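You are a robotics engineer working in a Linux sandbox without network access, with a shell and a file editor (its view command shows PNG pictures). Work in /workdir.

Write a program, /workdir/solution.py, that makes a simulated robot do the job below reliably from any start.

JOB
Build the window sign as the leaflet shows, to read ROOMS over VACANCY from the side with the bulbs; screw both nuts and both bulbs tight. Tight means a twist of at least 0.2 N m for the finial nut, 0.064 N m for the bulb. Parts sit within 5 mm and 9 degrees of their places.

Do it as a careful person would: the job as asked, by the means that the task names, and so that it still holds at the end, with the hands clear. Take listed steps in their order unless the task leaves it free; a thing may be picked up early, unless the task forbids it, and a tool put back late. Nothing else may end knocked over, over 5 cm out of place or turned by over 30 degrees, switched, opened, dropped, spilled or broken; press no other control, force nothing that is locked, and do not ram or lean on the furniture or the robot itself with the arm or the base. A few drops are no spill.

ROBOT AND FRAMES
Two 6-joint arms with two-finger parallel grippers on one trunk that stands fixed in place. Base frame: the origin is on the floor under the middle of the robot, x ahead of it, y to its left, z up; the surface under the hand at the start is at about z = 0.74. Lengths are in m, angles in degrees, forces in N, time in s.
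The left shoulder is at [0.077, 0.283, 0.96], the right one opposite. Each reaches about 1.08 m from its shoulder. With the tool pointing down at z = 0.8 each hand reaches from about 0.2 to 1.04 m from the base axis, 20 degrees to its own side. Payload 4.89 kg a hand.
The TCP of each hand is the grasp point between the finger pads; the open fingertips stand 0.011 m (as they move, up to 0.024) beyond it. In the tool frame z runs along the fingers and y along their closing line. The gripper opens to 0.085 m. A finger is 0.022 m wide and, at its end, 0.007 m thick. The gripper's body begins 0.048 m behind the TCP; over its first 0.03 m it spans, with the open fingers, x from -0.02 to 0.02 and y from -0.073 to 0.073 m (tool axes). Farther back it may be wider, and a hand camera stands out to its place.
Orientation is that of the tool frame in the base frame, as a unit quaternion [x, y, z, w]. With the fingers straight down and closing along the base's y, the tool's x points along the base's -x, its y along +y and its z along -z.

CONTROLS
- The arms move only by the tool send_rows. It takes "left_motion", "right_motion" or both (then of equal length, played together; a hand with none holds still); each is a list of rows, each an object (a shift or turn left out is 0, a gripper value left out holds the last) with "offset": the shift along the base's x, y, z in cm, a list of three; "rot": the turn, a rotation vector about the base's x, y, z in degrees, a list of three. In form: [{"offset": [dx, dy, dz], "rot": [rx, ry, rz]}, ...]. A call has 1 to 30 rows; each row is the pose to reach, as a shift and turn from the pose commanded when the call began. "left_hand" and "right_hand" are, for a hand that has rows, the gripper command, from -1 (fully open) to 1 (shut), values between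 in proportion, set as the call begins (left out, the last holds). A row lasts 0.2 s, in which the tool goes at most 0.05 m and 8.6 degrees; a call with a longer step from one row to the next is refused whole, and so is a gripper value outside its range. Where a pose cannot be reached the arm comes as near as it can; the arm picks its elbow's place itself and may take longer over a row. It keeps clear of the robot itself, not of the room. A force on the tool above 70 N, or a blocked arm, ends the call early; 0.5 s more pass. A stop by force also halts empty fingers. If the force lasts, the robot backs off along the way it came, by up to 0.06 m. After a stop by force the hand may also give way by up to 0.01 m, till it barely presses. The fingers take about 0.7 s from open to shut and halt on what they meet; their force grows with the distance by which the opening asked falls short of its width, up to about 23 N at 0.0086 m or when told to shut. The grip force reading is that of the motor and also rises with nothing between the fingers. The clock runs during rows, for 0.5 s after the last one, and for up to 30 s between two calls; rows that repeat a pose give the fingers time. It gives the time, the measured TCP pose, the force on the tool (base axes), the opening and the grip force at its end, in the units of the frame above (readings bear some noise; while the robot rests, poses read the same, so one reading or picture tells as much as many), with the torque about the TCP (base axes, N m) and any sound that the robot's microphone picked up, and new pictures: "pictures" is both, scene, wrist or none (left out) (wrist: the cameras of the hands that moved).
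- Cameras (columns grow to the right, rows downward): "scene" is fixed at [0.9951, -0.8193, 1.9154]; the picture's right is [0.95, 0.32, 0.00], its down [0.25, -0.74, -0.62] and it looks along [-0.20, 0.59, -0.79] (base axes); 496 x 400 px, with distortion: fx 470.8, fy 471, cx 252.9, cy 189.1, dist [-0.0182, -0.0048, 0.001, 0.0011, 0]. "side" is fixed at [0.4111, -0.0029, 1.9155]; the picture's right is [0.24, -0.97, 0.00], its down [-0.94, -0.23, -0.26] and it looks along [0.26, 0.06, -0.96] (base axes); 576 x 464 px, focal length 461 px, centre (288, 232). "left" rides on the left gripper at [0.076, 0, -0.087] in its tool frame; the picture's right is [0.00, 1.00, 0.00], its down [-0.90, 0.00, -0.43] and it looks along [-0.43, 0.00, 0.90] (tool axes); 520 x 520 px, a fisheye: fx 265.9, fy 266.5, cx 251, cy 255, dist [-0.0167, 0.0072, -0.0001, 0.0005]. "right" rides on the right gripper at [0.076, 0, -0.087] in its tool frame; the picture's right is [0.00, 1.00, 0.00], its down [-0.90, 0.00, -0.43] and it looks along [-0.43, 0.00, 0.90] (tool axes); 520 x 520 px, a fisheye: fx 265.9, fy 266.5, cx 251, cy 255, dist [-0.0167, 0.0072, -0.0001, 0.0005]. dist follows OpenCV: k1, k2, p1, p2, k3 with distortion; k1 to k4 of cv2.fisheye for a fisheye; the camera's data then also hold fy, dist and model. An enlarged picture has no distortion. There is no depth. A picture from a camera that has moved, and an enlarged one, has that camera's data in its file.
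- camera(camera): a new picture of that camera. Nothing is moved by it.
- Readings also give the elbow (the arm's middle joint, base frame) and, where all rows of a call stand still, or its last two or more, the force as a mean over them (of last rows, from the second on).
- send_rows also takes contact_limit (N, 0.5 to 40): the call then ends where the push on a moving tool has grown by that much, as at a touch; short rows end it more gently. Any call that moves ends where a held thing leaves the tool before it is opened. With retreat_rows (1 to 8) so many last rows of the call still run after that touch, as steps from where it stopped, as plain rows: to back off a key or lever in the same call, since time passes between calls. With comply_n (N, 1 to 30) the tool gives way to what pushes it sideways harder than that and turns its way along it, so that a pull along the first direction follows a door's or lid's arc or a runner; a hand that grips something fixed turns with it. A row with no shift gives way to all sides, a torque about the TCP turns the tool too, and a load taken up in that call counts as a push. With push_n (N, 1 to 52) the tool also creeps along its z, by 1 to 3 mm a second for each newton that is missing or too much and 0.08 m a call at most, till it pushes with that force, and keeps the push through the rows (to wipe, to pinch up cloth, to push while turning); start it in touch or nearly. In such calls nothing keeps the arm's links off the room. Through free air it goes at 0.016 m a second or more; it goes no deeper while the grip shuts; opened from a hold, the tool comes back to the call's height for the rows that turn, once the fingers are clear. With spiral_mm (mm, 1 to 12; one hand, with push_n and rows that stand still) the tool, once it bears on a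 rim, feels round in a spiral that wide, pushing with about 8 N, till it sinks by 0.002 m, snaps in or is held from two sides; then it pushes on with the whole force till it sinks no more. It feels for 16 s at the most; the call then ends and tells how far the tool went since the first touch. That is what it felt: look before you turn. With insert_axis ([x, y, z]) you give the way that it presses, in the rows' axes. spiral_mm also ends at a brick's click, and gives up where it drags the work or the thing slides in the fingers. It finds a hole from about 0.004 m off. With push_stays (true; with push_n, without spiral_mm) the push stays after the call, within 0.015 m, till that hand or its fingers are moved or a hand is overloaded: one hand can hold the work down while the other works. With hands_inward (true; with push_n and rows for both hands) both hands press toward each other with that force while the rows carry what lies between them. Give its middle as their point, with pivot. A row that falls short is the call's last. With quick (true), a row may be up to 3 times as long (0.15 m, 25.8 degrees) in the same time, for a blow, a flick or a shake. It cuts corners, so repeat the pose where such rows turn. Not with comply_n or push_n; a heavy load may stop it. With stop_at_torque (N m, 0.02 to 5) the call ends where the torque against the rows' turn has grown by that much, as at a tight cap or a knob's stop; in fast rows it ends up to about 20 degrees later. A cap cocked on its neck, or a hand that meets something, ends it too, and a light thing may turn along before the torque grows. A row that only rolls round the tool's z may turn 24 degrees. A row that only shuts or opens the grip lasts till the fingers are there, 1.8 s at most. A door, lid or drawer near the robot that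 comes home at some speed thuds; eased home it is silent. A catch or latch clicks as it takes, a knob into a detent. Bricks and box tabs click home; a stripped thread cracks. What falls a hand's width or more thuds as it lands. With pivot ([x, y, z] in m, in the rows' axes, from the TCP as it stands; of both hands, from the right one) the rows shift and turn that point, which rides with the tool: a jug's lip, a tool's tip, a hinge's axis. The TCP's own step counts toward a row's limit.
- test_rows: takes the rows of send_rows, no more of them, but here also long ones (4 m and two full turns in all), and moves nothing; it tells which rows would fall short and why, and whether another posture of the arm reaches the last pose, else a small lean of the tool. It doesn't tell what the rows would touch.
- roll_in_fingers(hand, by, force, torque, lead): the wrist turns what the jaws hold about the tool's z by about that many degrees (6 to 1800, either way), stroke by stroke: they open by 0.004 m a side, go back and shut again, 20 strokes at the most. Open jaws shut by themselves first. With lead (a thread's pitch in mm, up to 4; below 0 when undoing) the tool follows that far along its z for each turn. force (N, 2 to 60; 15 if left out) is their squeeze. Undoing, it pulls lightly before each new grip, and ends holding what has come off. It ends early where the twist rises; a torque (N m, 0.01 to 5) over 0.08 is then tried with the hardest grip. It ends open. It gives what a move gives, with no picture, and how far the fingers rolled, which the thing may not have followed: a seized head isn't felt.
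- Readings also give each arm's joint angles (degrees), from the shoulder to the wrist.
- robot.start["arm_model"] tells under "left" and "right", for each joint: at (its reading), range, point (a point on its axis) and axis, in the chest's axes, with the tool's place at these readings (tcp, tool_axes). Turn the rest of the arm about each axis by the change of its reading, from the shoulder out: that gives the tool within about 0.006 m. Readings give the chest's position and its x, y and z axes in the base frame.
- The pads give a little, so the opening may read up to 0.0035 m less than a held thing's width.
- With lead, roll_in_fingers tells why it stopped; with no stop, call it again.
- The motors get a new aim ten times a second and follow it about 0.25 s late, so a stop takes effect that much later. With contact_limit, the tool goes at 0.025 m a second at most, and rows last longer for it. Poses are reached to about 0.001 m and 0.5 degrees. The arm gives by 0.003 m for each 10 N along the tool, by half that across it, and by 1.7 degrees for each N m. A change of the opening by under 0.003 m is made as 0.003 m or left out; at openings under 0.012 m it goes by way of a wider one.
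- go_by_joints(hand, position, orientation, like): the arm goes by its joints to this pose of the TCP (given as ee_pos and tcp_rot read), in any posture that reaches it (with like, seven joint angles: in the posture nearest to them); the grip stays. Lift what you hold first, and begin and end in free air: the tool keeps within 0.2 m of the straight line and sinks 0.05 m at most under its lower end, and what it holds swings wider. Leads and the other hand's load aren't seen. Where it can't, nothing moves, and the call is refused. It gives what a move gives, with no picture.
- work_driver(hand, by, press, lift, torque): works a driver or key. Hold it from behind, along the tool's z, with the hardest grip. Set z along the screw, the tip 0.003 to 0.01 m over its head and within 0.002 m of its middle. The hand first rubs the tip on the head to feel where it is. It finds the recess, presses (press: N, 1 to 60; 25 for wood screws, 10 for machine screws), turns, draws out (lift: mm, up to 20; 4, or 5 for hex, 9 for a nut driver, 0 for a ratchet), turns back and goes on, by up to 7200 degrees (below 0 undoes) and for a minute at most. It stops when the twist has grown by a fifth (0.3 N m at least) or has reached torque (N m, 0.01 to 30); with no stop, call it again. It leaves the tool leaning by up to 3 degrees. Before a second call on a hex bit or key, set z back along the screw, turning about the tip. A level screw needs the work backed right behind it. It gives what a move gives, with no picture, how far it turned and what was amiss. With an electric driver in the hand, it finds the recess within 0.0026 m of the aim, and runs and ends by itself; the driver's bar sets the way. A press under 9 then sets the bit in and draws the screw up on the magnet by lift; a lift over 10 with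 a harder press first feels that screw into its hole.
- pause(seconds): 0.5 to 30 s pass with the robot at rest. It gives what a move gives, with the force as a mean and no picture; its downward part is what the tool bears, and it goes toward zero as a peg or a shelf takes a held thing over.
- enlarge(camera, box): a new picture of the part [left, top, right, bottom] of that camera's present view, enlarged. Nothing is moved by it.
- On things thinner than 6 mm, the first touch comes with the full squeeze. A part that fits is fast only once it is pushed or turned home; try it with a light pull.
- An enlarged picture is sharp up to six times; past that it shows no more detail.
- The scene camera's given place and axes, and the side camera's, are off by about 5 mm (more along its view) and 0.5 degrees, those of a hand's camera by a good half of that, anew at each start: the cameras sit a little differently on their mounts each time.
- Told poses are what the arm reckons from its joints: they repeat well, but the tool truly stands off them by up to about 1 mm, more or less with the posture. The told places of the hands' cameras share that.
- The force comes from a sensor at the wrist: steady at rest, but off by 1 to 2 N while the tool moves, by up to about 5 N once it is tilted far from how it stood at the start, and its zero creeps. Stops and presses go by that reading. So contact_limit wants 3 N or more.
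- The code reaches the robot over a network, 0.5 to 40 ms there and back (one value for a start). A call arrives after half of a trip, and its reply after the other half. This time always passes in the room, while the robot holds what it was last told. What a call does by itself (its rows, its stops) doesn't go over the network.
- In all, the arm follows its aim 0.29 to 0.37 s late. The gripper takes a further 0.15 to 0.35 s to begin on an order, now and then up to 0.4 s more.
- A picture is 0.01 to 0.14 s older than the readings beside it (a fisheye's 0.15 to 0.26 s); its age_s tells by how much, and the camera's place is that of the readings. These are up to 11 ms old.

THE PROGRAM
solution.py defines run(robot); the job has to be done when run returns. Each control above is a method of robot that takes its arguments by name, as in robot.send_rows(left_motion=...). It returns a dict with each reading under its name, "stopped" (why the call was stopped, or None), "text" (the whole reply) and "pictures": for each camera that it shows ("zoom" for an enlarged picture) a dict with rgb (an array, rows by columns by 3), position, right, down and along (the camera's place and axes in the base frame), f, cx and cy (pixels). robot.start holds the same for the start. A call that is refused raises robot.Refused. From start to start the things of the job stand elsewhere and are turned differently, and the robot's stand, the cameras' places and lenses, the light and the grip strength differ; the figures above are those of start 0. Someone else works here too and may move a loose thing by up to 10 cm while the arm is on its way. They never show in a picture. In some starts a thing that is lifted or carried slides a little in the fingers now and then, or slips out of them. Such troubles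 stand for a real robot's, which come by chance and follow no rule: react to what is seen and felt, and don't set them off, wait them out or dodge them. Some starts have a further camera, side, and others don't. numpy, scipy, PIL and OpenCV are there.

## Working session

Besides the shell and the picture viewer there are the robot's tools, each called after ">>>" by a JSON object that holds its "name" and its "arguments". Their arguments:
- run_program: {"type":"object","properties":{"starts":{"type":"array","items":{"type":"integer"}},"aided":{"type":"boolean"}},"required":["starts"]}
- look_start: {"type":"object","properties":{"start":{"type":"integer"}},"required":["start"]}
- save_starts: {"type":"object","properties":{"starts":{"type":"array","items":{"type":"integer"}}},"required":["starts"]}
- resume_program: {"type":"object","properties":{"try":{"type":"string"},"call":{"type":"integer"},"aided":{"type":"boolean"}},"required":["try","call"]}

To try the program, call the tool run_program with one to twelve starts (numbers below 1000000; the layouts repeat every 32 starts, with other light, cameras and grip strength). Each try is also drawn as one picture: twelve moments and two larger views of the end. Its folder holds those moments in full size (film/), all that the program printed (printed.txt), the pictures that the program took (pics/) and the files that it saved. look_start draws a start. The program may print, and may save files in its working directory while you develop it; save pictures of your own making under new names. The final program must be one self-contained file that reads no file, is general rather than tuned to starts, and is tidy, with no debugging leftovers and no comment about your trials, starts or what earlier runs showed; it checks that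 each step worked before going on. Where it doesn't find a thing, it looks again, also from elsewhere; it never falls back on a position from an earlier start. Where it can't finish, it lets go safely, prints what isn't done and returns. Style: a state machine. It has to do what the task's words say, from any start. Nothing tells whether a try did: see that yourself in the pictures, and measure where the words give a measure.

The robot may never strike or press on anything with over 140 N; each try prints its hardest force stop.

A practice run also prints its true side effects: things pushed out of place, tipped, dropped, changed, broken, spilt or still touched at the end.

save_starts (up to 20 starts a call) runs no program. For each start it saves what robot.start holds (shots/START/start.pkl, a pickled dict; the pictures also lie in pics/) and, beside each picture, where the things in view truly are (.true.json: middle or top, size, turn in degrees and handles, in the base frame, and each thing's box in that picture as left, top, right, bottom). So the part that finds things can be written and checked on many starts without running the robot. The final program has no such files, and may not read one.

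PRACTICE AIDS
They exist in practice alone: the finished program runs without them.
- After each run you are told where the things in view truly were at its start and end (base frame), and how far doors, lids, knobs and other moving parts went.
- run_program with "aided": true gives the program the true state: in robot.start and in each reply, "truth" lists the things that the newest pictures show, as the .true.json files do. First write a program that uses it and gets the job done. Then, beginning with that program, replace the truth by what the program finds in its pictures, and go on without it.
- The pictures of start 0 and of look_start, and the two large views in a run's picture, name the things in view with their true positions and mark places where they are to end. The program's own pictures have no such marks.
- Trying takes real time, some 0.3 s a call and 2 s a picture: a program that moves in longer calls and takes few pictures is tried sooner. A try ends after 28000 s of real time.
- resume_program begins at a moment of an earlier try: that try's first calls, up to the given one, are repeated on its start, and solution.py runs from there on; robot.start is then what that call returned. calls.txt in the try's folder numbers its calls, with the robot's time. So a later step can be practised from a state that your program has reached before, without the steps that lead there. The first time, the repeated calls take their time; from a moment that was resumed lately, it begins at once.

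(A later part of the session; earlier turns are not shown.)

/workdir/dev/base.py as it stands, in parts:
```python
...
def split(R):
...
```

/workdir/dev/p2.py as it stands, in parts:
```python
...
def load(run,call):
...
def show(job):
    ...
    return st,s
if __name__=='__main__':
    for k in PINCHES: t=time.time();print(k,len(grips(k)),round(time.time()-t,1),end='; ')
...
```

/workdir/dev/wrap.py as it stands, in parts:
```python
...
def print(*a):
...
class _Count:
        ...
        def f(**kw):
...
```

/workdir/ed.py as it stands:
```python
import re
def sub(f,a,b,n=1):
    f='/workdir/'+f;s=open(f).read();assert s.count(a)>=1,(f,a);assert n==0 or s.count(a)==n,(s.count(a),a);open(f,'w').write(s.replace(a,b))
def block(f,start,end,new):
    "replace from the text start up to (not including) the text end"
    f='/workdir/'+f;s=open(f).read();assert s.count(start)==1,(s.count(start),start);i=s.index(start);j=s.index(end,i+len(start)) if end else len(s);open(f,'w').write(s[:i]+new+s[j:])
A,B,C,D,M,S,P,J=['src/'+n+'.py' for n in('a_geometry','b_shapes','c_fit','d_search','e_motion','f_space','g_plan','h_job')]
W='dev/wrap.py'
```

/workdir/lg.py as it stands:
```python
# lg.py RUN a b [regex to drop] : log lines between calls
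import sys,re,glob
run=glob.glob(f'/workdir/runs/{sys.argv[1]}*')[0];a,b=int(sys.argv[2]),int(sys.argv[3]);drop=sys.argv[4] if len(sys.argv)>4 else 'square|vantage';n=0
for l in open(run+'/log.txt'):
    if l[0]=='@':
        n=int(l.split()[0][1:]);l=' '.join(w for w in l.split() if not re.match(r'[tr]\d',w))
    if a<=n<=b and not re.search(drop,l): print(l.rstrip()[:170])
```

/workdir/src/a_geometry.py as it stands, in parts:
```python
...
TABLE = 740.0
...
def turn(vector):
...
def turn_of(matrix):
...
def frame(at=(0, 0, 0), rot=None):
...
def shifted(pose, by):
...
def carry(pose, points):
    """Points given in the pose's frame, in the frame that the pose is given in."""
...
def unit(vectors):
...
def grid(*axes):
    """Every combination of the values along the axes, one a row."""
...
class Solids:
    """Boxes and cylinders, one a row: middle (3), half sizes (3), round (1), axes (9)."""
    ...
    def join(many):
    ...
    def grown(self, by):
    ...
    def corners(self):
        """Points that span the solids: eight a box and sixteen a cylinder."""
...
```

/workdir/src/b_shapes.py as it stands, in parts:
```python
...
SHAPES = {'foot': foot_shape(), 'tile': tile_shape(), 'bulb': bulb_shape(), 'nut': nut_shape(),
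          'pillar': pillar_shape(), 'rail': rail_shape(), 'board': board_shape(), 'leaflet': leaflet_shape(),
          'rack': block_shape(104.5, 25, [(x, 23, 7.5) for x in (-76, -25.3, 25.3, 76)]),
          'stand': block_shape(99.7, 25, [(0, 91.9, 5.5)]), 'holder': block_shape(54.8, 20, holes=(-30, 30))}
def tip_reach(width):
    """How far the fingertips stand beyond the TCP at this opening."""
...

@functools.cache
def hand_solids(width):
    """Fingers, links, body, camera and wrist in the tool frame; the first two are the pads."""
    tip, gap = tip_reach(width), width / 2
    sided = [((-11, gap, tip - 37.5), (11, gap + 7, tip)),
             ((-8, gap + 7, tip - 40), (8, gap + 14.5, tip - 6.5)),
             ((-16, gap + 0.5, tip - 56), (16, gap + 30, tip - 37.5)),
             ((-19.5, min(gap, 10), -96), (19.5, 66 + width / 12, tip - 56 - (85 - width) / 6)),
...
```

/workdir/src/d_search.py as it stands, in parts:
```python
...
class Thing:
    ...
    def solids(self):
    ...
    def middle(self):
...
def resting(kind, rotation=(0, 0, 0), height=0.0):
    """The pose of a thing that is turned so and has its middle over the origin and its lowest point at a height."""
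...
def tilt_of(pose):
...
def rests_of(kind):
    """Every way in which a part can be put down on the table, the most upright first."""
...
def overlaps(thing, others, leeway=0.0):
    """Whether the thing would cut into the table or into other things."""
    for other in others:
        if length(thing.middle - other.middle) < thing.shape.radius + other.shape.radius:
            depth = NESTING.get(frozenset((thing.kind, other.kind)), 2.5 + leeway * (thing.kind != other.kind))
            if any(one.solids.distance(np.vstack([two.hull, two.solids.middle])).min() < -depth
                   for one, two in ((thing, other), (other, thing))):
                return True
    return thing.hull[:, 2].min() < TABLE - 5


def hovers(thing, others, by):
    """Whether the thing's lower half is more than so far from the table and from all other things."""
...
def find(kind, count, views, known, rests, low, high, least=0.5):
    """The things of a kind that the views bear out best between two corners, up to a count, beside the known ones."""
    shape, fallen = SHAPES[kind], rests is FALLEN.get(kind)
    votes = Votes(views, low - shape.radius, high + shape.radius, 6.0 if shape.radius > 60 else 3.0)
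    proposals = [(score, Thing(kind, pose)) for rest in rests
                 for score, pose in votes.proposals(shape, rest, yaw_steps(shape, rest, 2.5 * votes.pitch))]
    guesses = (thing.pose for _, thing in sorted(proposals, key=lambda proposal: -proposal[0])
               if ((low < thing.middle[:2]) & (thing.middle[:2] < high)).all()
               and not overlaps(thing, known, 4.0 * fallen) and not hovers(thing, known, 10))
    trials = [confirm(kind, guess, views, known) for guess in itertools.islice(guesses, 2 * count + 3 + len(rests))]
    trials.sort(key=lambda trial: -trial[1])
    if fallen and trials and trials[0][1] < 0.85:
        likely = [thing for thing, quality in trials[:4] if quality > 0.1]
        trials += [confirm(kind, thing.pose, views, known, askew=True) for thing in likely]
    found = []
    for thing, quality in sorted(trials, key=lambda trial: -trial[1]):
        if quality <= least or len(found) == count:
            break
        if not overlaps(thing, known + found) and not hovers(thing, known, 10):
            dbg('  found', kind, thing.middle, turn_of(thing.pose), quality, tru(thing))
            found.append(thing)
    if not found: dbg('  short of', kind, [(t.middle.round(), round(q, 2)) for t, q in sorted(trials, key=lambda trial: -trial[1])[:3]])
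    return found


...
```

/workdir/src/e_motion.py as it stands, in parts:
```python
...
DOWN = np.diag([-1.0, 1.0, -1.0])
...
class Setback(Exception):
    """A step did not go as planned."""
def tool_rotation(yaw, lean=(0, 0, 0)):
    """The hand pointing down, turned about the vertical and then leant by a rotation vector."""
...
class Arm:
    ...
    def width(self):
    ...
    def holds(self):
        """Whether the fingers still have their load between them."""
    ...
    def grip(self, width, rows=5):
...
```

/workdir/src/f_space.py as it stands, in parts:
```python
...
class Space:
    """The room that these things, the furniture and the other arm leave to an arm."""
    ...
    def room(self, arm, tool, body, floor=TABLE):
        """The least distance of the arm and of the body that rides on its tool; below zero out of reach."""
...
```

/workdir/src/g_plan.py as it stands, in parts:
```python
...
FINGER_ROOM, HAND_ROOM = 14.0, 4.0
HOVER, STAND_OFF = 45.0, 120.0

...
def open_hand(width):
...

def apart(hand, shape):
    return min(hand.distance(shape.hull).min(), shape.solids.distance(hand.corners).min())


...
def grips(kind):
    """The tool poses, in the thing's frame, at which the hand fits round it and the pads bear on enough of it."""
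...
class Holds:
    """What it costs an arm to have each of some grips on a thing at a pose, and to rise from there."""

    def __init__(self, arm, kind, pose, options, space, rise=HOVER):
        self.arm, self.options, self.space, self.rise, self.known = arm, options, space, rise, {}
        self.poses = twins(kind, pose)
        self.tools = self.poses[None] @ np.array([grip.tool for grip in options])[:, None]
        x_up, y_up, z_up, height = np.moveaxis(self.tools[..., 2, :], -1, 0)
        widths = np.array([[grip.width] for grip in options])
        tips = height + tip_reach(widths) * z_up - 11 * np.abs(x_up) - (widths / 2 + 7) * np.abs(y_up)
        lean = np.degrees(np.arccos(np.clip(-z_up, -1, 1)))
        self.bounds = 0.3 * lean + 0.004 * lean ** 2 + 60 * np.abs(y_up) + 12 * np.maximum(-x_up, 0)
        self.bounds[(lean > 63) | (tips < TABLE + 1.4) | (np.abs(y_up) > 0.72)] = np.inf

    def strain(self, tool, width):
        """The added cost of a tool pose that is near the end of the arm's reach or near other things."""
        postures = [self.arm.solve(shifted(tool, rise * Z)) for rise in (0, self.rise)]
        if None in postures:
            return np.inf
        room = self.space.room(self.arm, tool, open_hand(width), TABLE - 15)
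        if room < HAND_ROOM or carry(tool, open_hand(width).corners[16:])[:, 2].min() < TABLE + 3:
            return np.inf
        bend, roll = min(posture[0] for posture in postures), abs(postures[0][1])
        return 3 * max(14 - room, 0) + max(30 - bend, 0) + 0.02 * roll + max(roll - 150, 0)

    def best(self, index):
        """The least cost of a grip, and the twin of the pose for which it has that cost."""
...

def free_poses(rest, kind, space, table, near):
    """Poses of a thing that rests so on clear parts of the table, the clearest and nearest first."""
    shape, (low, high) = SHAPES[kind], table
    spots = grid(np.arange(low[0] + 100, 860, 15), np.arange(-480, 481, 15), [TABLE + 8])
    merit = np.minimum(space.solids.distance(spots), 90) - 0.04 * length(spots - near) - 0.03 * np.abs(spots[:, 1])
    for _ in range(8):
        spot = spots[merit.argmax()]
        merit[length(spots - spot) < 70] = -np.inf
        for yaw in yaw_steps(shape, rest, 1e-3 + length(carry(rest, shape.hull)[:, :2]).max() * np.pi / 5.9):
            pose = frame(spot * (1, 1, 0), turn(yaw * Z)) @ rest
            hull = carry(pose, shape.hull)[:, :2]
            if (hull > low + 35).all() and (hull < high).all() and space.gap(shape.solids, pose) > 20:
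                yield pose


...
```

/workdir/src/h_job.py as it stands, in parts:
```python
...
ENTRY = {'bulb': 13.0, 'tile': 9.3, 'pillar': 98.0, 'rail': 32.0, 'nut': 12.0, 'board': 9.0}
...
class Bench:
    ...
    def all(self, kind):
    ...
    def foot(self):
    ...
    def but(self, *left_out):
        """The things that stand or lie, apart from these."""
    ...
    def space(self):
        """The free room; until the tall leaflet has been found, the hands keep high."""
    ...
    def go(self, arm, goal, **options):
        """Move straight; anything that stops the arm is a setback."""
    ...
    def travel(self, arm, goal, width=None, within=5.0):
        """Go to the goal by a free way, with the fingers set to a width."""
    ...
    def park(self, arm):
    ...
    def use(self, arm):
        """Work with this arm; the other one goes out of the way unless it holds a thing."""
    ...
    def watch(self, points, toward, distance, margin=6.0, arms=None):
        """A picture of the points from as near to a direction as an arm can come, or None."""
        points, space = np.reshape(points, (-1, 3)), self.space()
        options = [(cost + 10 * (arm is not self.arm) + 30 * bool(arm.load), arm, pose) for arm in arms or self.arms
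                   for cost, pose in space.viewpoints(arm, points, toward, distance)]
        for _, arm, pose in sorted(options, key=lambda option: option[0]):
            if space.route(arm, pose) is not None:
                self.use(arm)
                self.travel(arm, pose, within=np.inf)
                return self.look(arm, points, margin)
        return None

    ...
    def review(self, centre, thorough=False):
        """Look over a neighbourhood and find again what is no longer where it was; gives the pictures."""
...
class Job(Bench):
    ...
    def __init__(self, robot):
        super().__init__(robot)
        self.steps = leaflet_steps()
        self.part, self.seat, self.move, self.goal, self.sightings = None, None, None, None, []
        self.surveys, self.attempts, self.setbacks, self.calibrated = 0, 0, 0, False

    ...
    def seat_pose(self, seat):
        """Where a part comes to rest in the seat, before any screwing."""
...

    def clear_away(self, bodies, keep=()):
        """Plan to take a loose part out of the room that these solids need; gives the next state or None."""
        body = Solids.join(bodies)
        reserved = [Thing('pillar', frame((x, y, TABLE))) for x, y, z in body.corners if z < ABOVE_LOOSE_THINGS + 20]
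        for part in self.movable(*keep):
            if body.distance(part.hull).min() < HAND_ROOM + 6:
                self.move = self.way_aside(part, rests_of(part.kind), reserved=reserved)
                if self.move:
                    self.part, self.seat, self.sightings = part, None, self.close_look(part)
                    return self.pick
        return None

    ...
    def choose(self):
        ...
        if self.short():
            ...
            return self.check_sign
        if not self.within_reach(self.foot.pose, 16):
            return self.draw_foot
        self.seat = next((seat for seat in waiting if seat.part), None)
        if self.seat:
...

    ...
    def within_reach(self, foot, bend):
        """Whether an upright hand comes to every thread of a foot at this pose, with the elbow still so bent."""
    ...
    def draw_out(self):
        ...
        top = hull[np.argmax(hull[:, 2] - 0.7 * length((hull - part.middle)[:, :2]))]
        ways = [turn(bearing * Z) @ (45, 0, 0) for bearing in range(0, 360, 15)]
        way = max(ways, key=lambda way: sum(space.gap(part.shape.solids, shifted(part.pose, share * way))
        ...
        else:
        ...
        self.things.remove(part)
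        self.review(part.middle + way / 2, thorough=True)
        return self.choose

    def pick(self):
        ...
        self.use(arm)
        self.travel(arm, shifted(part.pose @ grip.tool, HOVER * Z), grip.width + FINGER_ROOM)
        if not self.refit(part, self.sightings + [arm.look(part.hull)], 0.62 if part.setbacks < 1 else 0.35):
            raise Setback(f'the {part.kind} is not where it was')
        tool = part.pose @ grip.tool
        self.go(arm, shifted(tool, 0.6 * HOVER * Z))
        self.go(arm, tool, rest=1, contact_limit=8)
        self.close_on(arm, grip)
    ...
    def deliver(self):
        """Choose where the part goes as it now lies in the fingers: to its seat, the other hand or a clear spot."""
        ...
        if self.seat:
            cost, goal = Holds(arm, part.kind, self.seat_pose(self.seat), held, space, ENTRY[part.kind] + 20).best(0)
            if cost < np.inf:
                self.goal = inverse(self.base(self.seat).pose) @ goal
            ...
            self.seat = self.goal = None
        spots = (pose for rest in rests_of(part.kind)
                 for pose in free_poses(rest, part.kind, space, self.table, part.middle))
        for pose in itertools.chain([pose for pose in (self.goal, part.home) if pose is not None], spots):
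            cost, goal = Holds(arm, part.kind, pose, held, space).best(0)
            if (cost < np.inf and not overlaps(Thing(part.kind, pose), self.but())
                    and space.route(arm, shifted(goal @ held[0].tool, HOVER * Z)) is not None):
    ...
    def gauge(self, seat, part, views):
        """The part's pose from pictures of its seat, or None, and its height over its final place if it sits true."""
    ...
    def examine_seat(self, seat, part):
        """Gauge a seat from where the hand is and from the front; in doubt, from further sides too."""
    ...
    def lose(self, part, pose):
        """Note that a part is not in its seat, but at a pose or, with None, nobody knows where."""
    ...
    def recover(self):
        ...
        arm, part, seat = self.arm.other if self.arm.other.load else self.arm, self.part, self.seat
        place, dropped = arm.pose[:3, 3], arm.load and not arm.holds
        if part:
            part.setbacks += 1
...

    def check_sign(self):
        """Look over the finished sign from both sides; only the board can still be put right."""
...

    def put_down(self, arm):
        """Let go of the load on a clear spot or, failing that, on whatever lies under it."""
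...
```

```bash
cd /workdir && grep -n "def grown" -A6 src/b_shapes.py src/a_geometry.py; cat > /tmp/e1.py <<'EOF'
from ed import *
sub(P,'''def apart(hand, shape):''','''@functools.cache
def closing_hand(width):
    """The open hand, and the core of its fingers where they are when they have shut on a width."""
    return Solids.join([open_hand(width), Solids(hand_solids(round(width)).rows[:6]).grown(-2.5)])


def apart(hand, shape):''')
sub(P,'''    """What it costs an arm to have each of some grips on a thing at a pose, and to rise from there."""

    def __init__(self, arm, kind, pose, options, space, rise=HOVER):
        self.arm, self.options, self.space, self.rise, self.known = arm, options, space, rise, {}
''','''    """What it costs an arm to have each of some grips on a thing at a pose, and to rise from there.

    A grip that has been taken is never quite as planned, so its margins are cut by some slack.
    """

    def __init__(self, arm, kind, pose, options, space, rise=HOVER, slack=0.0):
        self.arm, self.options, self.space, self.rise, self.slack, self.known = arm, options, space, rise, slack, {}
''')
sub(P,'''(lean > 63) | (tips < TABLE + 1.4) |''','''(lean > 63 + slack) | (tips + slack < TABLE + 1.4) |''')
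sub(P,'''        room = self.space.room(self.arm, tool, open_hand(width), TABLE - 15)
        if room < HAND_ROOM or carry(tool, open_hand(width).corners[16:])[:, 2].min() < TABLE + 3:
''','''        room = self.space.room(self.arm, tool, closing_hand(round(width)), TABLE - 15)
        lowest = carry(tool, open_hand(width).corners[16:])[:, 2].min()
        if min(room - HAND_ROOM, lowest - TABLE - 3) < -self.slack:
''')
sub(P,'''HOVER, STAND_OFF = 45.0, 120.0''','''HOVER, STAND_OFF, SLACK = 45.0, 120.0, 2.5''')
sub(J,'''            cost, goal = Holds(arm, part.kind, self.seat_pose(self.seat), held, space, ENTRY[part.kind] + 20).best(0)
''','''            rise = ENTRY[part.kind] + 20
            cost, goal = Holds(arm, part.kind, self.seat_pose(self.seat), held, space, rise, SLACK / 2).best(0)
''')
sub(J,'''        spots = (pose for rest in rests_of(part.kind)
                 for pose in free_poses(rest, part.kind, space, self.table, part.middle))
''','''        as_held = [resting(part.kind, turn_of(frame(rot=DOWN) @ arm.grasp), height) for height in (0, 6)]
        spots = (pose for rest in rests_of(part.kind) + as_held
                 for pose in free_poses(rest, part.kind, space, self.table, part.middle))
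''')
sub(J,'''            cost, goal = Holds(arm, part.kind, pose, held, space).best(0)
''','''            cost, goal = Holds(arm, part.kind, pose, held, space, HOVER, SLACK).best(0)
''')
EOF
python /tmp/e1.py && python lg.py 034_start141 340 372 'square|vantage' | cut -c1-170
```

```text
src/a_geometry.py:103:    def grown(self, by):
src/a_geometry.py-104-        return Solids(np.c_[self.middle, np.maximum(self.half + by, 0.01), self.rows[:, 6:]])
src/a_geometry.py-105-
src/a_geometry.py-106-    @functools.cached_property
src/a_geometry.py-107-    def corners(self):
src/a_geometry.py-108-        """Points that span the solids: eight a box and sixteen a cylinder."""
src/a_geometry.py-109-        square = grid((-1, 1), (-1, 1), (-1, 1))
@360 p127 choose tile Y
@360 p127 examine tile
  refit tile [595.51 15.17 745.8] [0.5 0.04 -0.31] [-0 0 -0] 0.90 T[0 1.2 -1.5] -22/90
  read Y [0 0 180] 0.80 0.12
@364 p129 plan tile Y
  note plan B (left,64.00,90.00) 90.00
@364 p129 pick tile Y
  refit tile [596.01 15.21 745.49] [0.06 -0.22 0.08] [-0 0 0.02] 0.91 T[0.1 1 -1.4] -22/90
  shut 64.00 [0.5 -0.8 -0.6] 37.20
  regard [-0.21 0.17 -0.61] [0.09 0 -0.11] 0.94 0.94 64.00
@372 p131 deliver tile Y
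!! Stopping: there is nowhere to put the tile
!! put_down: there is nowhere to put the tile
!! Not done: tile V, tile C, tile N, tile C, tile Y, left pillar, right pillar, rail, left nut, right nut, board
```

```bash
cd /workdir && python lg.py 034_start163 1000 1200 'square|vantage|gone \(\)' | cut -c1-190 | head -90
```

```text
@1006 p342 deliver board
@1006 p342 approach board
  SOUND (heard: thud)
  TRUE 1008 rooms board [872 -193 758] -95.00 67
  note DROP board None [852.5 -200.07 931.49]
!! approach: dropped (injected)
@1009 p342 recover board
  short of board (([849 -181 786],0.21))
  found board [874.86 -192.62 756.74] [83.45 77.42 56.49] 0.51 T[2.9 0.4 -1.3] -95/67
  found board [859.87 -178.94 860.11] [60.78 56.02 71.53] 0.48 T[-12.1 14.1 102.1] -95/67
  found board [821.76 -177.52 892.22] [-4.64 -4.27 85.29] 0.42 T[-50.2 15.5 134.2] -95/67
  short of board (([875 -193 764],0.42),([884 -196 781],0.40),([892 -196 777],0.38))
  found board [870.17 -192.22 758.07] [53.91 -58.36 -80.76] 0.77 T[-1.8 0.8 0.1] -95/67
@1035 p352 choose board
@1035 p352 examine board
  refit board [870.17 -192.22 758.07] [2.35 -0.66 -1.17] [0.91 1.59 0.17] 0.86 T[0.5 0.1 -1.1] -95/67
  round 181.07 (-84.29,-60.71,160.45)
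  board side 0.23 1.53
@1041 p354 plan board
  note plan B None 70.06
@1041 p354 draw_out board
  note drag [22.5 -38.97 0] right 0 4.71 [-0.4 0.7 4.3]
  short of board (([845 -206 786],0.22))
  found board [880.07 -198.89 743.95] [66.97 -72.77 -72.77] 0.85 T[0.1 0.1 -0] -95/90
  found board [878.34 -195.91 759.97] [67.08 -72.61 -72.61] 0.44 T[-1.7 3.1 16] -95/90
  found board [858.03 -199.15 858.02] [71.41 65.86 65.86] 0.32 T[-22 -0.2 114] -95/90
  found board [879.72 -198.62 743.84] [67.03 -72.67 -72.67] 0.94 T[-0.3 0.4 -0.2] -95/90
@1066 p361 choose board
@1066 p361 examine board
  refit board [879.72 -198.62 743.84] [-0.11 -0.66 -0.72] [-0 0 -0.02] 0.69 T[-0.4 -0.3 -0.9] -95/90
  found board [879.88 -198.64 743.86] [67.02 -72.69 -72.69] 0.97 T[-0.1 0.4 -0.1] -95/90
  round 478.11 (-212.96,-212.28,484.09)
  board side 0.42 2.80
@1079 p366 plan board
  note plan B None 90.00
@1079 p366 draw_out board
  note drag [11.65 -43.47 0] right 0 -1.30 [-0.1 0.5 2.9]
  short of board (([854 -253 786],0.27))
  found board [891.5 -239.99 743.91] [66.72 -73.13 -73.13] 0.86 T[0.5 0 -0.1] -95/90
  found board [889.67 -235.77 759.97] [66.73 -73.12 -73.12] 0.45 T[-1.3 4.2 16] -95/90
  found board [891.42 -240.07 743.88] [66.71 -73.15 -73.15] 0.90 T[0.4 -0.1 -0.1] -95/90
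@1106 p373 choose board
@1106 p373 examine board
  refit board [891.42 -240.07 743.88] [0.12 -0.26 -0.89] [-0 -0 -0.14] 0.92 T[0.5 -0.3 -1] -95/90
  round 253.36 (-145.39,-143.70,273.66)
  board side 0.29 1.92
@1111 p375 plan board
  note plan B None 90.00
@1111 p375 draw_out board
  note drag [-11.65 43.47 0] right 0 -0.34 [-1 0.4 4.2]
  short of board (([845 -205 786],0.19))
  found board [880.29 -197.3 743.97] [66.73 -73.11 -73.11] 0.87 T[0.3 -0.3 -0] -95/90
  found board [878.87 -194.41 759.97] [66.75 -73.09 -73.09] 0.48 T[-1.1 2.6 16] -95/90
  found board [858.67 -195.95 857.99] [71.43 65.82 65.82] 0.29 T[-21.3 1.1 114] -95/90
  found board [879.76 -196.87 743.8] [66.77 -73.06 -73.06] 0.94 T[-0.2 0.1 -0.2] -95/90
@1139 p382 choose board
@1139 p382 examine board
  refit board [879.76 -196.87 743.8] [-0.13 -0.31 -0.91] [0 0 0.01] 0.64 T[-0.4 -0.2 -1.1] -95/90
  found board [879.74 -197.01 743.89] [66.77 -73.06 -73.06] 0.95 T[-0.3 -0 -0.1] -95/90
  round 437.10 (-221.31,-216.11,456.69)
  board side 0.42 2.80
@1152 p387 plan board
  note plan B None 90.00
@1152 p387 draw_out board
  note drag [11.65 -43.47 0] right 0 -1.33 [-1.2 0 4.4]
  short of board (([855 -220 786],0.23))
  found board [892.1 -239.88 744.64] [69.56 -75.83 -71.39] 0.91 T[1.1 0.1 0.6] -95/90
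  found board [889.75 -235.41 759.97] [66.77 -73.05 -73.05] 0.48 T[-1.2 4.6 16] -95/90
  found board [891.57 -239.49 743.79] [66.76 -73.08 -73.07] 0.95 T[0.6 0.5 -0.2] -95/90
@1179 p394 choose board
@1179 p394 examine board
  refit board [891.57 -239.49 743.79] [-0.1 -0.38 -0.61] [-0 0 -0.18] 0.89 T[0.5 0.1 -0.8] -95/90
  round 177.46 (-164.12,-164.01,172.51)
  board side 0.29 1.92
@1184 p396 plan board
  note plan B None 90.00
@1184 p396 draw_out board
  note drag [-11.65 43.47 0] right 0 -0.43 [-0.7 0.5 2.7]
  short of board (([845 -209 786],0.21))
  found board [880.43 -196.85 743.94] [66.76 -73.07 -73.07] 0.90 T[0.4 0.1 -0.1] -95/90
  found board [878.98 -192.95 759.98] [66.76 -73.08 -73.08] 0.47 T[-1 4 16] -95/90
  found board [858.54 -194.96 857.98] [71.44 65.81 65.81] 0.29 T[-21.5 2 114] -95/90
  found board [880.2 -196.28 743.84] [66.75 -73.09 -73.09] 0.92 T[0.2 0.7 -0.2] -95/90
```

```bash
cd /workdir && python - <<'EOF'
from PIL import Image
import glob
ims=[]
for r in ('163','171','161'):
    fs=sorted(glob.glob(f'runs/034_start{r}/film/*'))
    print(r,[f.split('/')[-1] for f in fs][-4:])
    ims.append(Image.open(fs[-3] if r!='161' else fs[-4]).convert('RGB'))
W=sum(i.width for i in ims);o=Image.new('RGB',(W,max(i.height for i in ims)));x=0
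for i in ims:o.paste(i,(x,0));x+=i.width
o.save('/tmp/a.png');print(o.size)
EOF
python lg.py 034_start171 875 1000 'square|vantage|gone \(\)' | cut -c1-190 | head -40;  python lg.py 034_start161 725 800 'square|vantage|gone \(\)' | cut -c1-190 | head -40
```

```text
163 ['08_1960s.png', '09_2411s.png', '10_3127s.png', '11_3790s.png']
171 ['08_1449s.png', '09_1698s.png', '10_2131s.png', '11_2522s.png']
161 ['08_1143s.png', '09_1337s.png', '10_1663s.png', '11_1847s.png']
(1920, 400)
@881 p290 deliver board
@881 p290 approach board
  TRUE 883 rooms board [760 -32 761] -90.00 115
  TRUE 884 rooms board [756 -32 760] -89.00 114
  note DROP board None [801.51 -9.24 968.67]
!! approach: dropped (injected)
@884 p290 recover board
  short of board (([724 8 786],0.10),([723 -26 786],0.09))
  found board [774.79 -32.38 808.45] [13.23 -14.6 -88.15] 0.44 T[18.8 -0.4 48.4] -89/114
  short of board (([757 -32 756],0.85),([756 -34 757],0.63),([753 -33 772],0.46))
@903 p297 choose board
@903 p297 take_stock board
  short of board ()
  found board [755.59 -31.72 758.14] [88.7 -85.74 -55.87] 0.64 T[-0.4 0.3 -1.9] -89/114
  found board [786.24 -34.98 821.69] [-10.51 1.49 86.59] 0.39 T[30.2 -3 61.7] -89/114
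  short of board (([757 -32 756],0.80),([755 -32 759],0.60),([756 -32 758],0.45))
  short of board (([756 -32 755],0.85),([756 -31 756],0.58),([753 -33 772],0.46))
  read O [0 0 0] 0.26 0.27
@962 p319 choose board
@962 p319 take_stock board
  short of board ()
  found board [755.63 -32.1 756.99] [88.45 -85.66 -55.79] 0.76 T[-0.4 -0.1 -3] -89/114
  found board [764.6 -31.43 806.97] [26.79 -25.2 -86.12] 0.51 T[8.6 0.6 47] -89/114
  short of board (([757 -32 756],0.81),([756 -32 759],0.60),([756 -32 758],0.46))
  short of board (([756 -32 758],0.56),([752 -32 772],0.41),([757 -32 759],0.39))
  read O [0 0 0] 0.40 0.26
@730 p247 deliver board
@730 p247 approach board
  note DROP board None [713.23 -42.39 931.57]
!! approach: dropped (injected)
@733 p247 recover board
  short of board ()
  found board [714.3 -59.9 802.89] [-15.32 -21.22 106.89] 0.97 T[-0.7 1.1 -1.1] -72/23
  found board [714.44 -60.04 803.25] [19.5 -14.15 -70.51] 0.94 T[-0.6 1 -0.7] -72/23
@750 p254 choose board
@750 p254 examine board
  refit board [714.44 -60.04 803.25] [0.16 -0.13 -0.02] [-0.23 -0.24 -0.12] 0.95 T[-0.4 0.8 -0.8] -72/23
  round 250.93 (118.68,120.31,257.53)
  board side 0.00 0.00
  refit board [714.6 -60.18 803.23] [-0.25 0.3 0.27] [0.46 0.18 0.15] 0.90 T[-0.7 1.1 -0.5] -72/23
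  round 316.50 (-25.66,-21.49,378.29)
  board side -0.07 0.48
@756 p257 plan board
  plan left board 49.59 pick (-71.47,[7.32 -21.49 0]) place [753.99 77.56 844.06] (-88.63,[-0.03 0.02 0]) [0 0 50]
@756 p257 pick board
  refit board [714.41 -60.01 803.55] [-0.66 -0.81 -0.08] [-0.13 0.13 -0.24] 0.91 T[-1.2 0.2 -0.5] -72/23
!! pick: stopped in row 1 (left hand): the force on the tool changed by as much as was asked; the commanded pose now lies on the row's line, as far along as the tool got
@762 p258 recover board
@772 p262 choose board
@772 p262 examine board
  refit board [713.75 -60.82 803.47] [-2.06 -1.35 -0.54] [-0 4.52 -0.51] 0.31 T[-7.3 -1.2 -1.1] -76/24
  found board [718.19 -60.07 803.09] [20.39 -15.76 -74.46] 0.91 T[-0.8 0.9 -0.9] -76/24
  round 438.99 (-85.65,-83.45,441.51)
  board side 0.09 0.58
@784 p267 plan board
  plan left board 58.44 pick (-75.64,[5.99 -23.2 0]) place [753.99 77.56 844.06] (-88.63,[-0.03 0.02 0]) [0 0 46]
@784 p267 pick board
  refit board [718.19 -60.07 803.09] [-0.22 -0.28 -0.3] [0.1 0.1 -0.16] 0.94 T[-1 0.7 -1.2] -76/24
!! pick: stopped in row 1 (left hand): the force on the tool changed by as much as was asked; the commanded pose now lies on the row's line, as far along as the tool got
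@790 p268 recover board
@800 p272 choose board
@800 p272 examine board
  refit board [717.97 -60.35 802.79] [-1.86 -0.76 -0.06] [-0.07 1.12 -0.75] 0.28 T[-6.9 -0.1 -1.3] -81/25
  found board [720.31 -60.62 804.5] [-14.11 -18.13 97.93] 0.57 T[-2.7 0.4 0.5] -81/25
  round -58.26 (-299.10,-296.79,29.39)
  board side 0.06 0.40
```

View /tmp/a.png

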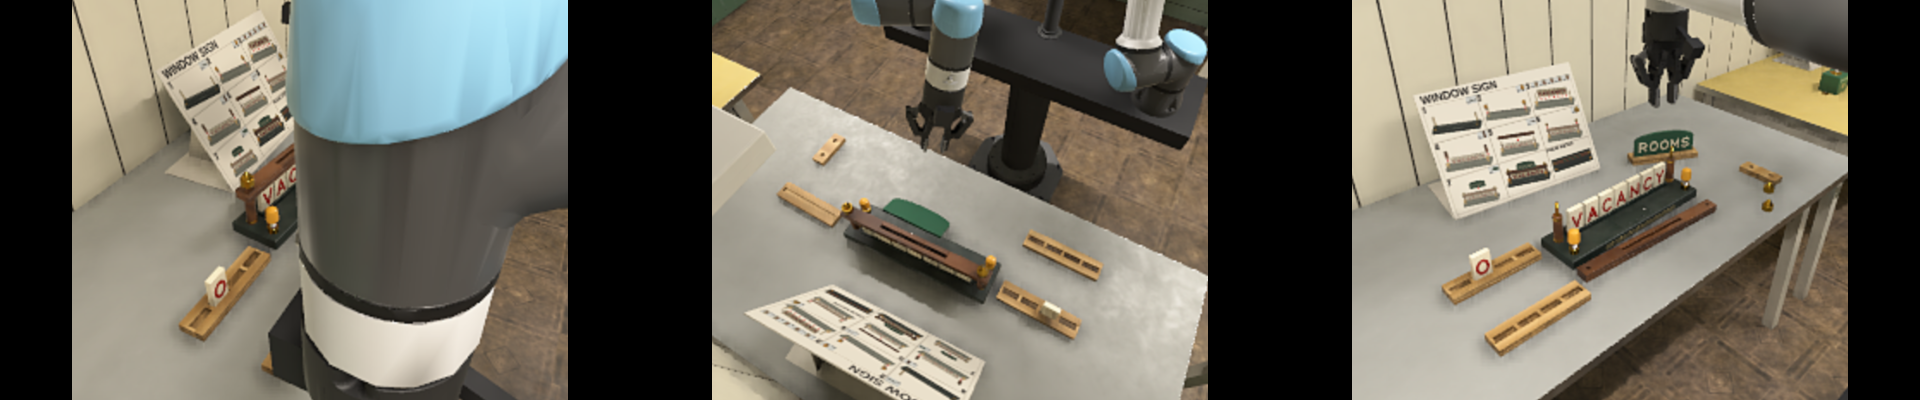

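```bash
cd /workdir/dev && cat > t1.py <<'EOF'
from p2 import *
def plot(job,name='/tmp/a.png',extra=()):
    im=np.full((700,1300,3),255,np.uint8)
    for t in job.things:
        for row in t.solids.rows:
            c=Solids(row[None]).corners
            if c[:,2].min()>TABLE+200: continue
            p=np.c_[650-c[:,1],1150-c[:,0]].astype(np.int32)
            cv2.polylines(im,[cv2.convexHull(p)],True,(255,0,0) if t is job.part else (0,0,0),1)
        cv2.putText(im,t.kind,(int(650-t.middle[1]),int(1150-t.middle[0])),0,0.4,(0,0,255))
    for h in extra:
        p=np.c_[650-h[:,1],1150-h[:,0]].astype(np.int32);cv2.polylines(im,[cv2.convexHull(p)],True,(0,160,0),1)
    lo,hi=job.table;cv2.rectangle(im,(int(650-lo[1]),int(1150-lo[0])),(int(650-hi[1]),int(1150-hi[0])),(0,200,200))
    cv2.imwrite(name,im[:,:,::-1])
if __name__=='__main__':
    job=load('034_start163',1079);plot(job)
    job=load('034_start141',372);print(job.deliver().__name__,job.goal[:3,3],tilt_of(job.goal))
    job=load('034_start165',988);print(job.deliver().__name__,job.goal[:3,3],tilt_of(job.goal))
    job=load('034_start165',316);print(show(job)[1])
EOF
python t1.py
```

```text
set_down [ 563. -317.  746.] 89.99999999999999
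set_down [604.18  77.56 755.94] 89.99870619765353
pick 4s tile r w13 c57 seat=None lean 30>60 tilt>0
```

View /tmp/a.png

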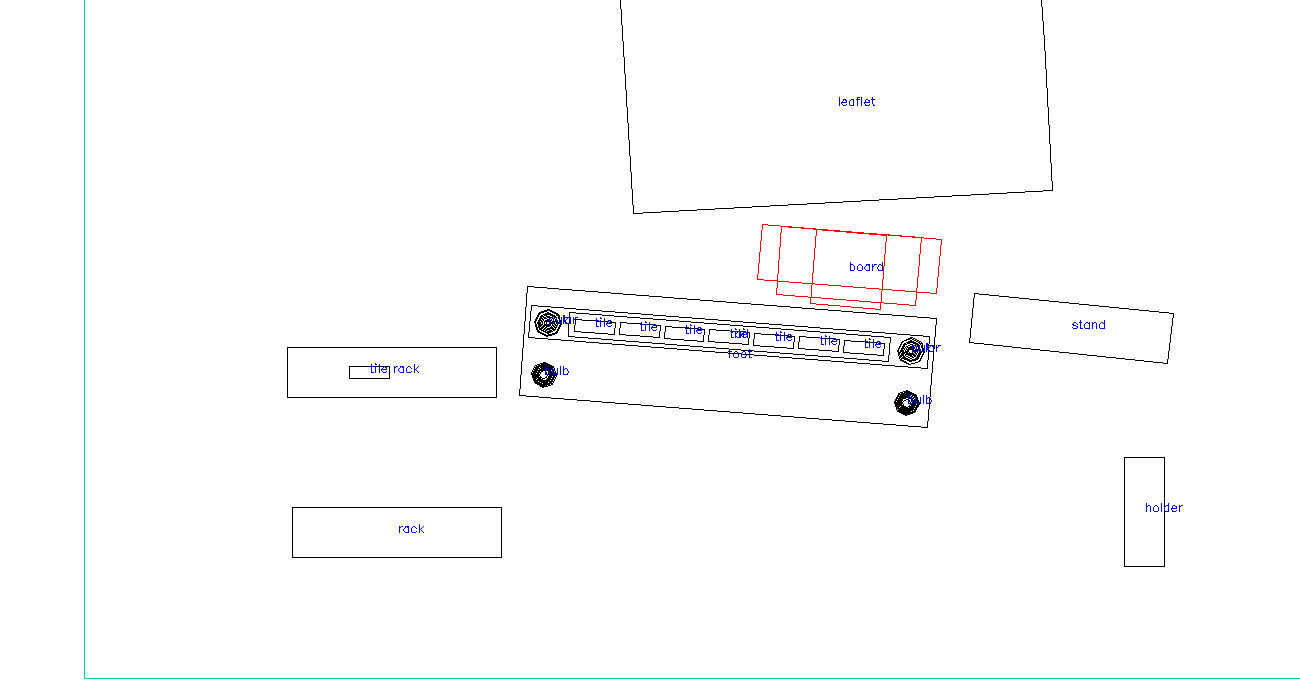

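```bash
cd /workdir && cat > /tmp/e2.py <<'EOF'
from ed import *
sub(P,'''def free_poses(rest, kind, space, table, near):
    """Poses of a thing that rests so on clear parts of the table, the clearest and nearest first."""
    shape, (low, high) = SHAPES[kind], table
    spots = grid(np.arange(low[0] + 100, 860, 15),''','''def on_table(kind, pose, table):
    hull = carry(pose, SHAPES[kind].hull)[:, :2]
    return (hull > table[0] + 35).all() and (hull < table[1]).all()


def free_poses(rest, kind, space, table, near):
    """Poses of a thing that rests so on clear parts of the table, the clearest and nearest first."""
    shape = SHAPES[kind]
    spots = grid(np.arange(table[0][0] + 100, 860, 15),''')
sub(P,'''            hull = carry(pose, shape.hull)[:, :2]
            if (hull > low + 35).all() and (hull < high).all() and space.gap(shape.solids, pose) > 20:
''','''            if on_table(kind, pose, table) and space.gap(shape.solids, pose) > 20:
''')
sub(J,'''    def clear_away(self, bodies, keep=()):''','''    def ways_out(self, part, space):
        """Level shifts of a part: by free ways to where a hand can take it, the shortest first; then into more room."""
        def gap(way):
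            return space.gap(part.shape.solids, shifted(part.pose, way))

        def in_reach(way):
            options = grips(part.kind)
            taking = (Holds(arm, part.kind, shifted(part.pose, way), options, space) for arm in self.arms)
            return any(holds.best(index)[0] < np.inf for holds in taking for index in range(len(options)))

        free = units = [turn(bearing * Z) @ X for bearing in range(0, 360, 5)]
        least, outward = min(gap(0 * X), 3) - 1.5, unit(part.middle - (650, 0, TABLE))
        for far in range(15, 330, 15):
            free = [way for way in free if gap(far * way) > least]
            ends = [far * way for way in free if on_table(part.kind, shifted(part.pose, far * way), self.table)]
            for way in sorted(ends, key=lambda way: 0.1 * way @ outward - gap(way))[:0 if far % 45 else 8]:
                if in_reach(way) and in_reach(way - 15 * unit(way)):
                    yield way
        yield max((45 * way for way in units),
                  key=lambda way: sum(gap(share * way) for share in (0.15, 0.4, 0.7, 1)) - 0.1 * way @ outward)

    def clear_away(self, bodies, keep=()):''')
block(J,'''        ways = [turn(bearing * Z) @ (45, 0, 0)''','''        self.use(arm)
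        self.travel(arm, shifted(tool, HOVER * Z), 0)''','''        hands = []
        for lean, arm, yaw in itertools.product((0, 20, 40), self.arms[::1 if top[1] > 0 else -1], range(0, 360, 30)):
            rotation = tool_rotation(yaw, lean * unit(np.cross(top - arm.shoulder, Z)))
            hands.append((arm, frame(top - tip_reach(0) * rotation[:, 2], rotation)))
        for way, arm, tool in ((way, *hand) for way in self.ways_out(part, space) for hand in hands):
            stops = (*np.linspace(0 * way, way, 7), HOVER * Z, way + HOVER * Z)
            if all(space.room(arm, shifted(tool, stop), hand_solids(0), TABLE - 15) > 2 for stop in stops):
                break
        else:
            raise Setback(f'the {part.kind} cannot be reached')
''')
sub(J,'''        self.review(part.middle + way / 2, thorough=True)''','''        self.review(part.middle + 0.7 * way, thorough=True)''')
sub(J,'''        self.travel(arm, shifted(part.pose @ grip.tool, HOVER * Z), grip.width + FINGER_ROOM)
''','''        closing = (part.pose @ grip.tool)[:3, 1]
        above = HOVER * unit(Z - closing[2] * closing)
        self.travel(arm, shifted(part.pose @ grip.tool, above), grip.width + FINGER_ROOM)
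''')
sub(J,'''        self.go(arm, shifted(tool, 0.6 * HOVER * Z))
''','''        self.go(arm, shifted(tool, 0.6 * above))
''')
sub(D,'''    return thing.hull[:, 2].min() < TABLE - 5
''','''    return thing.hull[:, 2].min() < TABLE - 5 - leeway
''')
sub(D,'''        if not overlaps(thing, known + found) and not hovers(thing, known, 10):
''','''        if not overlaps(thing, known + found, 4.0 * (fallen and quality > 0.7)) and not hovers(thing, known, 10):
''')
EOF
python /tmp/e2.py && grep -n "def draw_out" -A32 src/h_job.py | head -40; python lg.py 034_start165 868 990 'square|vantage|gone \(\)|round' | cut -c1-190 | head -60
```

```text
602:    def draw_out(self):
603-        """Draw a part that the fingers cannot get round into the open, with their tips on its top."""
604-        part, space = self.part, Space(self.but(self.part))
605-        hull = part.hull
606-        top = hull[np.argmax(hull[:, 2] - 0.7 * length((hull - part.middle)[:, :2]))]
607-        hands = []
608-        for lean, arm, yaw in itertools.product((0, 20, 40), self.arms[::1 if top[1] > 0 else -1], range(0, 360, 30)):
609-            rotation = tool_rotation(yaw, lean * unit(np.cross(top - arm.shoulder, Z)))
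610-            hands.append((arm, frame(top - tip_reach(0) * rotation[:, 2], rotation)))
611-        for way, arm, tool in ((way, *hand) for way in self.ways_out(part, space) for hand in hands):
612-            stops = (*np.linspace(0 * way, way, 7), HOVER * Z, way + HOVER * Z)
613-            if all(space.room(arm, shifted(tool, stop), hand_solids(0), TABLE - 15) > 2 for stop in stops):
614-                break
615-        else:
616-            raise Setback(f'the {part.kind} cannot be reached')
617-        self.use(arm)
618-        self.travel(arm, shifted(tool, HOVER * Z), 0)
619-        self.go(arm, shifted(tool, 14 * Z))
620-        arm.move(shifted(tool, -6 * Z), step=2, contact_limit=4)
621-        arm.move(shifted(arm.aim, -1.5 * Z), rest=1)
622-        dbg('  note drag', way, arm.name, lean, arm.pose[2, 3] - tool[2, 3], arm.reading('force'))
623-        arm.move(shifted(arm.aim, way), step=4, contact_limit=15)
624-        self.go(arm, shifted(arm.aim, HOVER * Z), step=10)
625-        self.things.remove(part)
626-        self.review(part.middle + 0.7 * way, thorough=True)
627-        return self.choose
628-
629-    def pick(self):
630-        """Look once more from just above the part, then close the fingers on it."""
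631-        part, arm, grip = self.part, self.move.arm, self.move.grip
632-        part.pose = min(twins(part.kind, part.pose), key=lambda pose: length(turn_of(pose @ inverse(self.move.start))))
633-        self.use(arm)
634-        closing = (part.pose @ grip.tool)[:3, 1]
@870 p288 deliver rail
@870 p288 approach rail
  SOUND (heard: thud)
  TRUE 872 top rail [618 -48 762] 77.00 4
  note DROP rail None [680.87 -76.51 890.54]
!! approach: dropped (injected)
@873 p288 recover rail
  found rail [617.32 -48.46 750.03] [0 -0 76.59] 0.60 T[-0.7 -0.5 -12] 77/4
@883 p292 choose rail
@883 p292 examine rail
  refit rail [617.32 -48.46 750.03] [4.73 -1.21 0.03] [0 -0 -1.34] 0.81 T[4.1 -1.7 -11.9] 77/4
@888 p294 plan rail
  plan right rail 2.62 pick (75.36,[0.4 -0.13 0]) place [787.65 60.03 833.54] (89.86,[-0.01 0 0]) [0 0 2]
@888 p294 pick rail
  refit rail [621.95 -49.91 750.25] [-0.77 -0.35 -0.15] [-0.4 0.13 -0.64] 0.21 T[3.2 -2.3 -11.9] 77/4
!! pick: the rail is not where it was
@890 p295 recover rail
@900 p299 choose rail
@900 p299 examine rail
  refit rail [621.95 -49.91 750.25] [0.09 0.21 -0.25] [-0.4 0.13 -0.12] 0.86 T[4 -1.7 -12] 77/4
@905 p301 plan rail
  note plan B (right,32.00,False) 179.61
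@905 p301 pick rail
  refit rail [622.07 -49.37 750.17] [0.2 0.4 -0.2] [-0.37 0.1 -0.2] 0.11 T[4.3 -1 -12] 77/4
!! pick: the rail is not where it was
@907 p302 recover rail
@916 p306 choose rail
@916 p306 examine rail
  refit rail [622.07 -49.37 750.17] [0.41 -0 -0.18] [-0.37 0.1 -0.07] 0.84 T[4.5 -1.4 -12] 77/4
@921 p308 plan rail
  plan right rail 2.55 pick (75.34,[0.27 -0.09 0]) place [787.65 60.03 833.54] (89.86,[-0.01 0 0]) [0 0 2]
@921 p308 pick rail
  refit rail [622.28 -50.05 750.2] [-0.79 -0.47 -0.12] [-0.27 0.09 -0.68] 0.20 T[3.5 -2.5 -11.9] 77/4
!! pick: the rail is not where it was
@923 p309 recover rail
@933 p313 choose rail
@933 p313 examine rail
  refit rail [622.28 -50.05 750.2] [-0.37 0.49 -0.18] [-0.27 0.09 -0.08] 0.84 T[3.9 -1.6 -12] 77/4
@938 p315 plan rail
  note plan B (right,32.00,False) 179.72
@938 p315 pick rail
  refit rail [622.02 -49.32 750.04] [1.68 -0.05 -0.08] [-0.27 0.06 0.63] 0.36 T[5.7 -1.4 -12] 77/4
  shut 31.90 [0.6 -1.9 0.5] 27.00
  regard [-0.9 0.38 -10.62] [0.01 -3.33 0.33] 0.44 0.96 31.90
@946 p317 deliver rail
@946 p317 hand_over rail
  regard [-0.02 0.11 0.34] [0.02 -0.02 -0.25] 0.97 0.97 31.50
  shut 19.90 [0.1 1.5 -0.1] 26.60
  regard [-0 0.4 -0.09] [0.02 0.24 0] 0.92 0.92 19.90
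@956 p319 deliver rail
@958 p319 set_down rail
  regard [0 0.01 0.25] [0 -0.08 0.05] 0.98 0.98 19.90
@967 p321 choose rail
@967 p321 examine rail
  refit rail [617 75 756] [-0.34 1.34 0.03] [0 0 0.21] 0.38 T[1.7 -0.7 -9] -90/85
  found rail [616.68 77.78 764.92] [63.56 66.71 69.8] 0.98 T[1.7 0.8 -0.1] -90/85
@978 p326 plan rail
  note plan B (right,20.00,False) 84.83
@978 p326 pick rail
  refit rail [616.68 77.78 764.92] [-2.5 -0.17 -8.98] [2.57 5.18 0.19] 0.65 T[-0.8 0.6 -9.1] -90/85
```

```bash
cd /workdir && cat > /tmp/e3.py <<'EOF'
from ed import *
block(J,'''    def check_sign(self):''','''    def put_down(self, arm):''','''    def faults(self, seats):
        """Look over the sign from both sides; gives the seats whose parts do not sit, with the poses of these."""
        front = self.foot.pose[:3, 1] * 0.7
        for end in (-1, 1):
            views = self.views(carry(self.foot.pose, (end * 100, 0, 80)), [Z - front, Z + front], 380, 125)
            for seat in (seat for seat in seats if (seat.pose[0, 3] > 0) == (end > 0)):
                pose, height = self.gauge(seat, seat.part, views)
                if height > seat.play:
                    pose, height = self.examine_seat(seat, seat.part)
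                if height > seat.play:
                    yield seat, pose

    def reopen(self, seat, pose):
        """Take a seat up again whose part is found at another pose, or not at all."""
        self.part, self.seat = seat.part, seat
        self.lose(self.part, pose)
        raise Setback(f'the {seat} does not sit any more')

    def check_tiles(self):
        """See that all tiles are still in their pockets before the rail shuts them in."""
        for seat, pose in self.faults([seat for seat in self.seats if seat.kind == 'tile']):
            self.reopen(seat, pose)
        self.checked = True
        return self.choose

    def check_sign(self):
        """Look over the finished sign, of which only the board can still be put right, and take the hands away."""
        for seat, pose in self.faults(self.seats):
            if seat.kind == 'board':
                self.reopen(seat, pose)
            seat.done = False
        for arm in self.arms:
            self.park(arm)
        return None

''')
sub(J,'''        if not self.within_reach(self.foot.pose, 16):
            return self.draw_foot
''','''        if waiting[0].kind == 'rail' and not self.checked:
            return self.check_tiles
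        if not self.within_reach(self.foot.pose, 16):
            return self.draw_foot
''')
sub(J,'''self.surveys, self.attempts, self.setbacks, self.calibrated = 0, 0, 0, False''','''self.surveys, self.attempts, self.setbacks, self.calibrated, self.checked = 0, 0, 0, False, False''')
sub(J,'''        place, dropped = arm.pose[:3, 3], arm.load and not arm.holds
''','''        place, dropped, self.checked = arm.pose[:3, 3], arm.load and not arm.holds, False
''')
EOF
python /tmp/e3.py && cd dev && cat > t2.py <<'EOF'
from t1 import *
job=load('034_start163',1079);t=time.time()
ws=job.ways_out(job.part,Space(job.but(job.part)));w=[next(ws) for _ in range(2)];print(w,time.time()-t)
job=load('034_start163',1041);t=time.time()
ws=job.ways_out(job.part,Space(job.but(job.part)));w=[next(ws) for _ in range(1)];print(w,time.time()-t)
job=load('034_start163',1111);t=time.time()
ws=job.ways_out(job.part,Space(job.but(job.part)));w=[next(ws) for _ in range(1)];print(w,time.time()-t)
EOF
python t2.py; cat ../build.py | head -40
```

```text
"""build.py final | dev [folder call] [-h 'halt expr'] [-x experiment.py]"""
import sys,glob,re
src=''.join(open(f).read() for f in sorted(glob.glob('/workdir/src/*.py')))
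a=sys.argv[1:]
def opt(k):
    if k in a: i=a.index(k);v=a[i+1];del a[i:i+2];return v
h,x=opt('-h'),opt('-x')
if a[0]=='final':
    src=''.join(l for l in src.splitlines(True) if 'dbg(' not in l and 'dbg_state(' not in l and '# dev' not in l)
else:
    src+=open('/workdir/dev/wrap.py').read()+f"\nRESUME={(a[1],int(a[2])) if len(a)>1 else None}\nHALT={'lambda job,state:'+h if h else None}\nEXPERIMENT=None\n"+(open(x).read() if x else '')
compile(src,'solution.py','exec');open('/workdir/solution.py','w').write(src)Traceback (most recent call last):
  File "/workdir/dev/t2.py", line 3, in <module>
    ws=job.ways_out(job.part,Space(job.but(job.part)));w=[next(ws) for _ in range(2)];print(w,time.time()-t)
                                                          ~~~~^^^^
StopIteration
```

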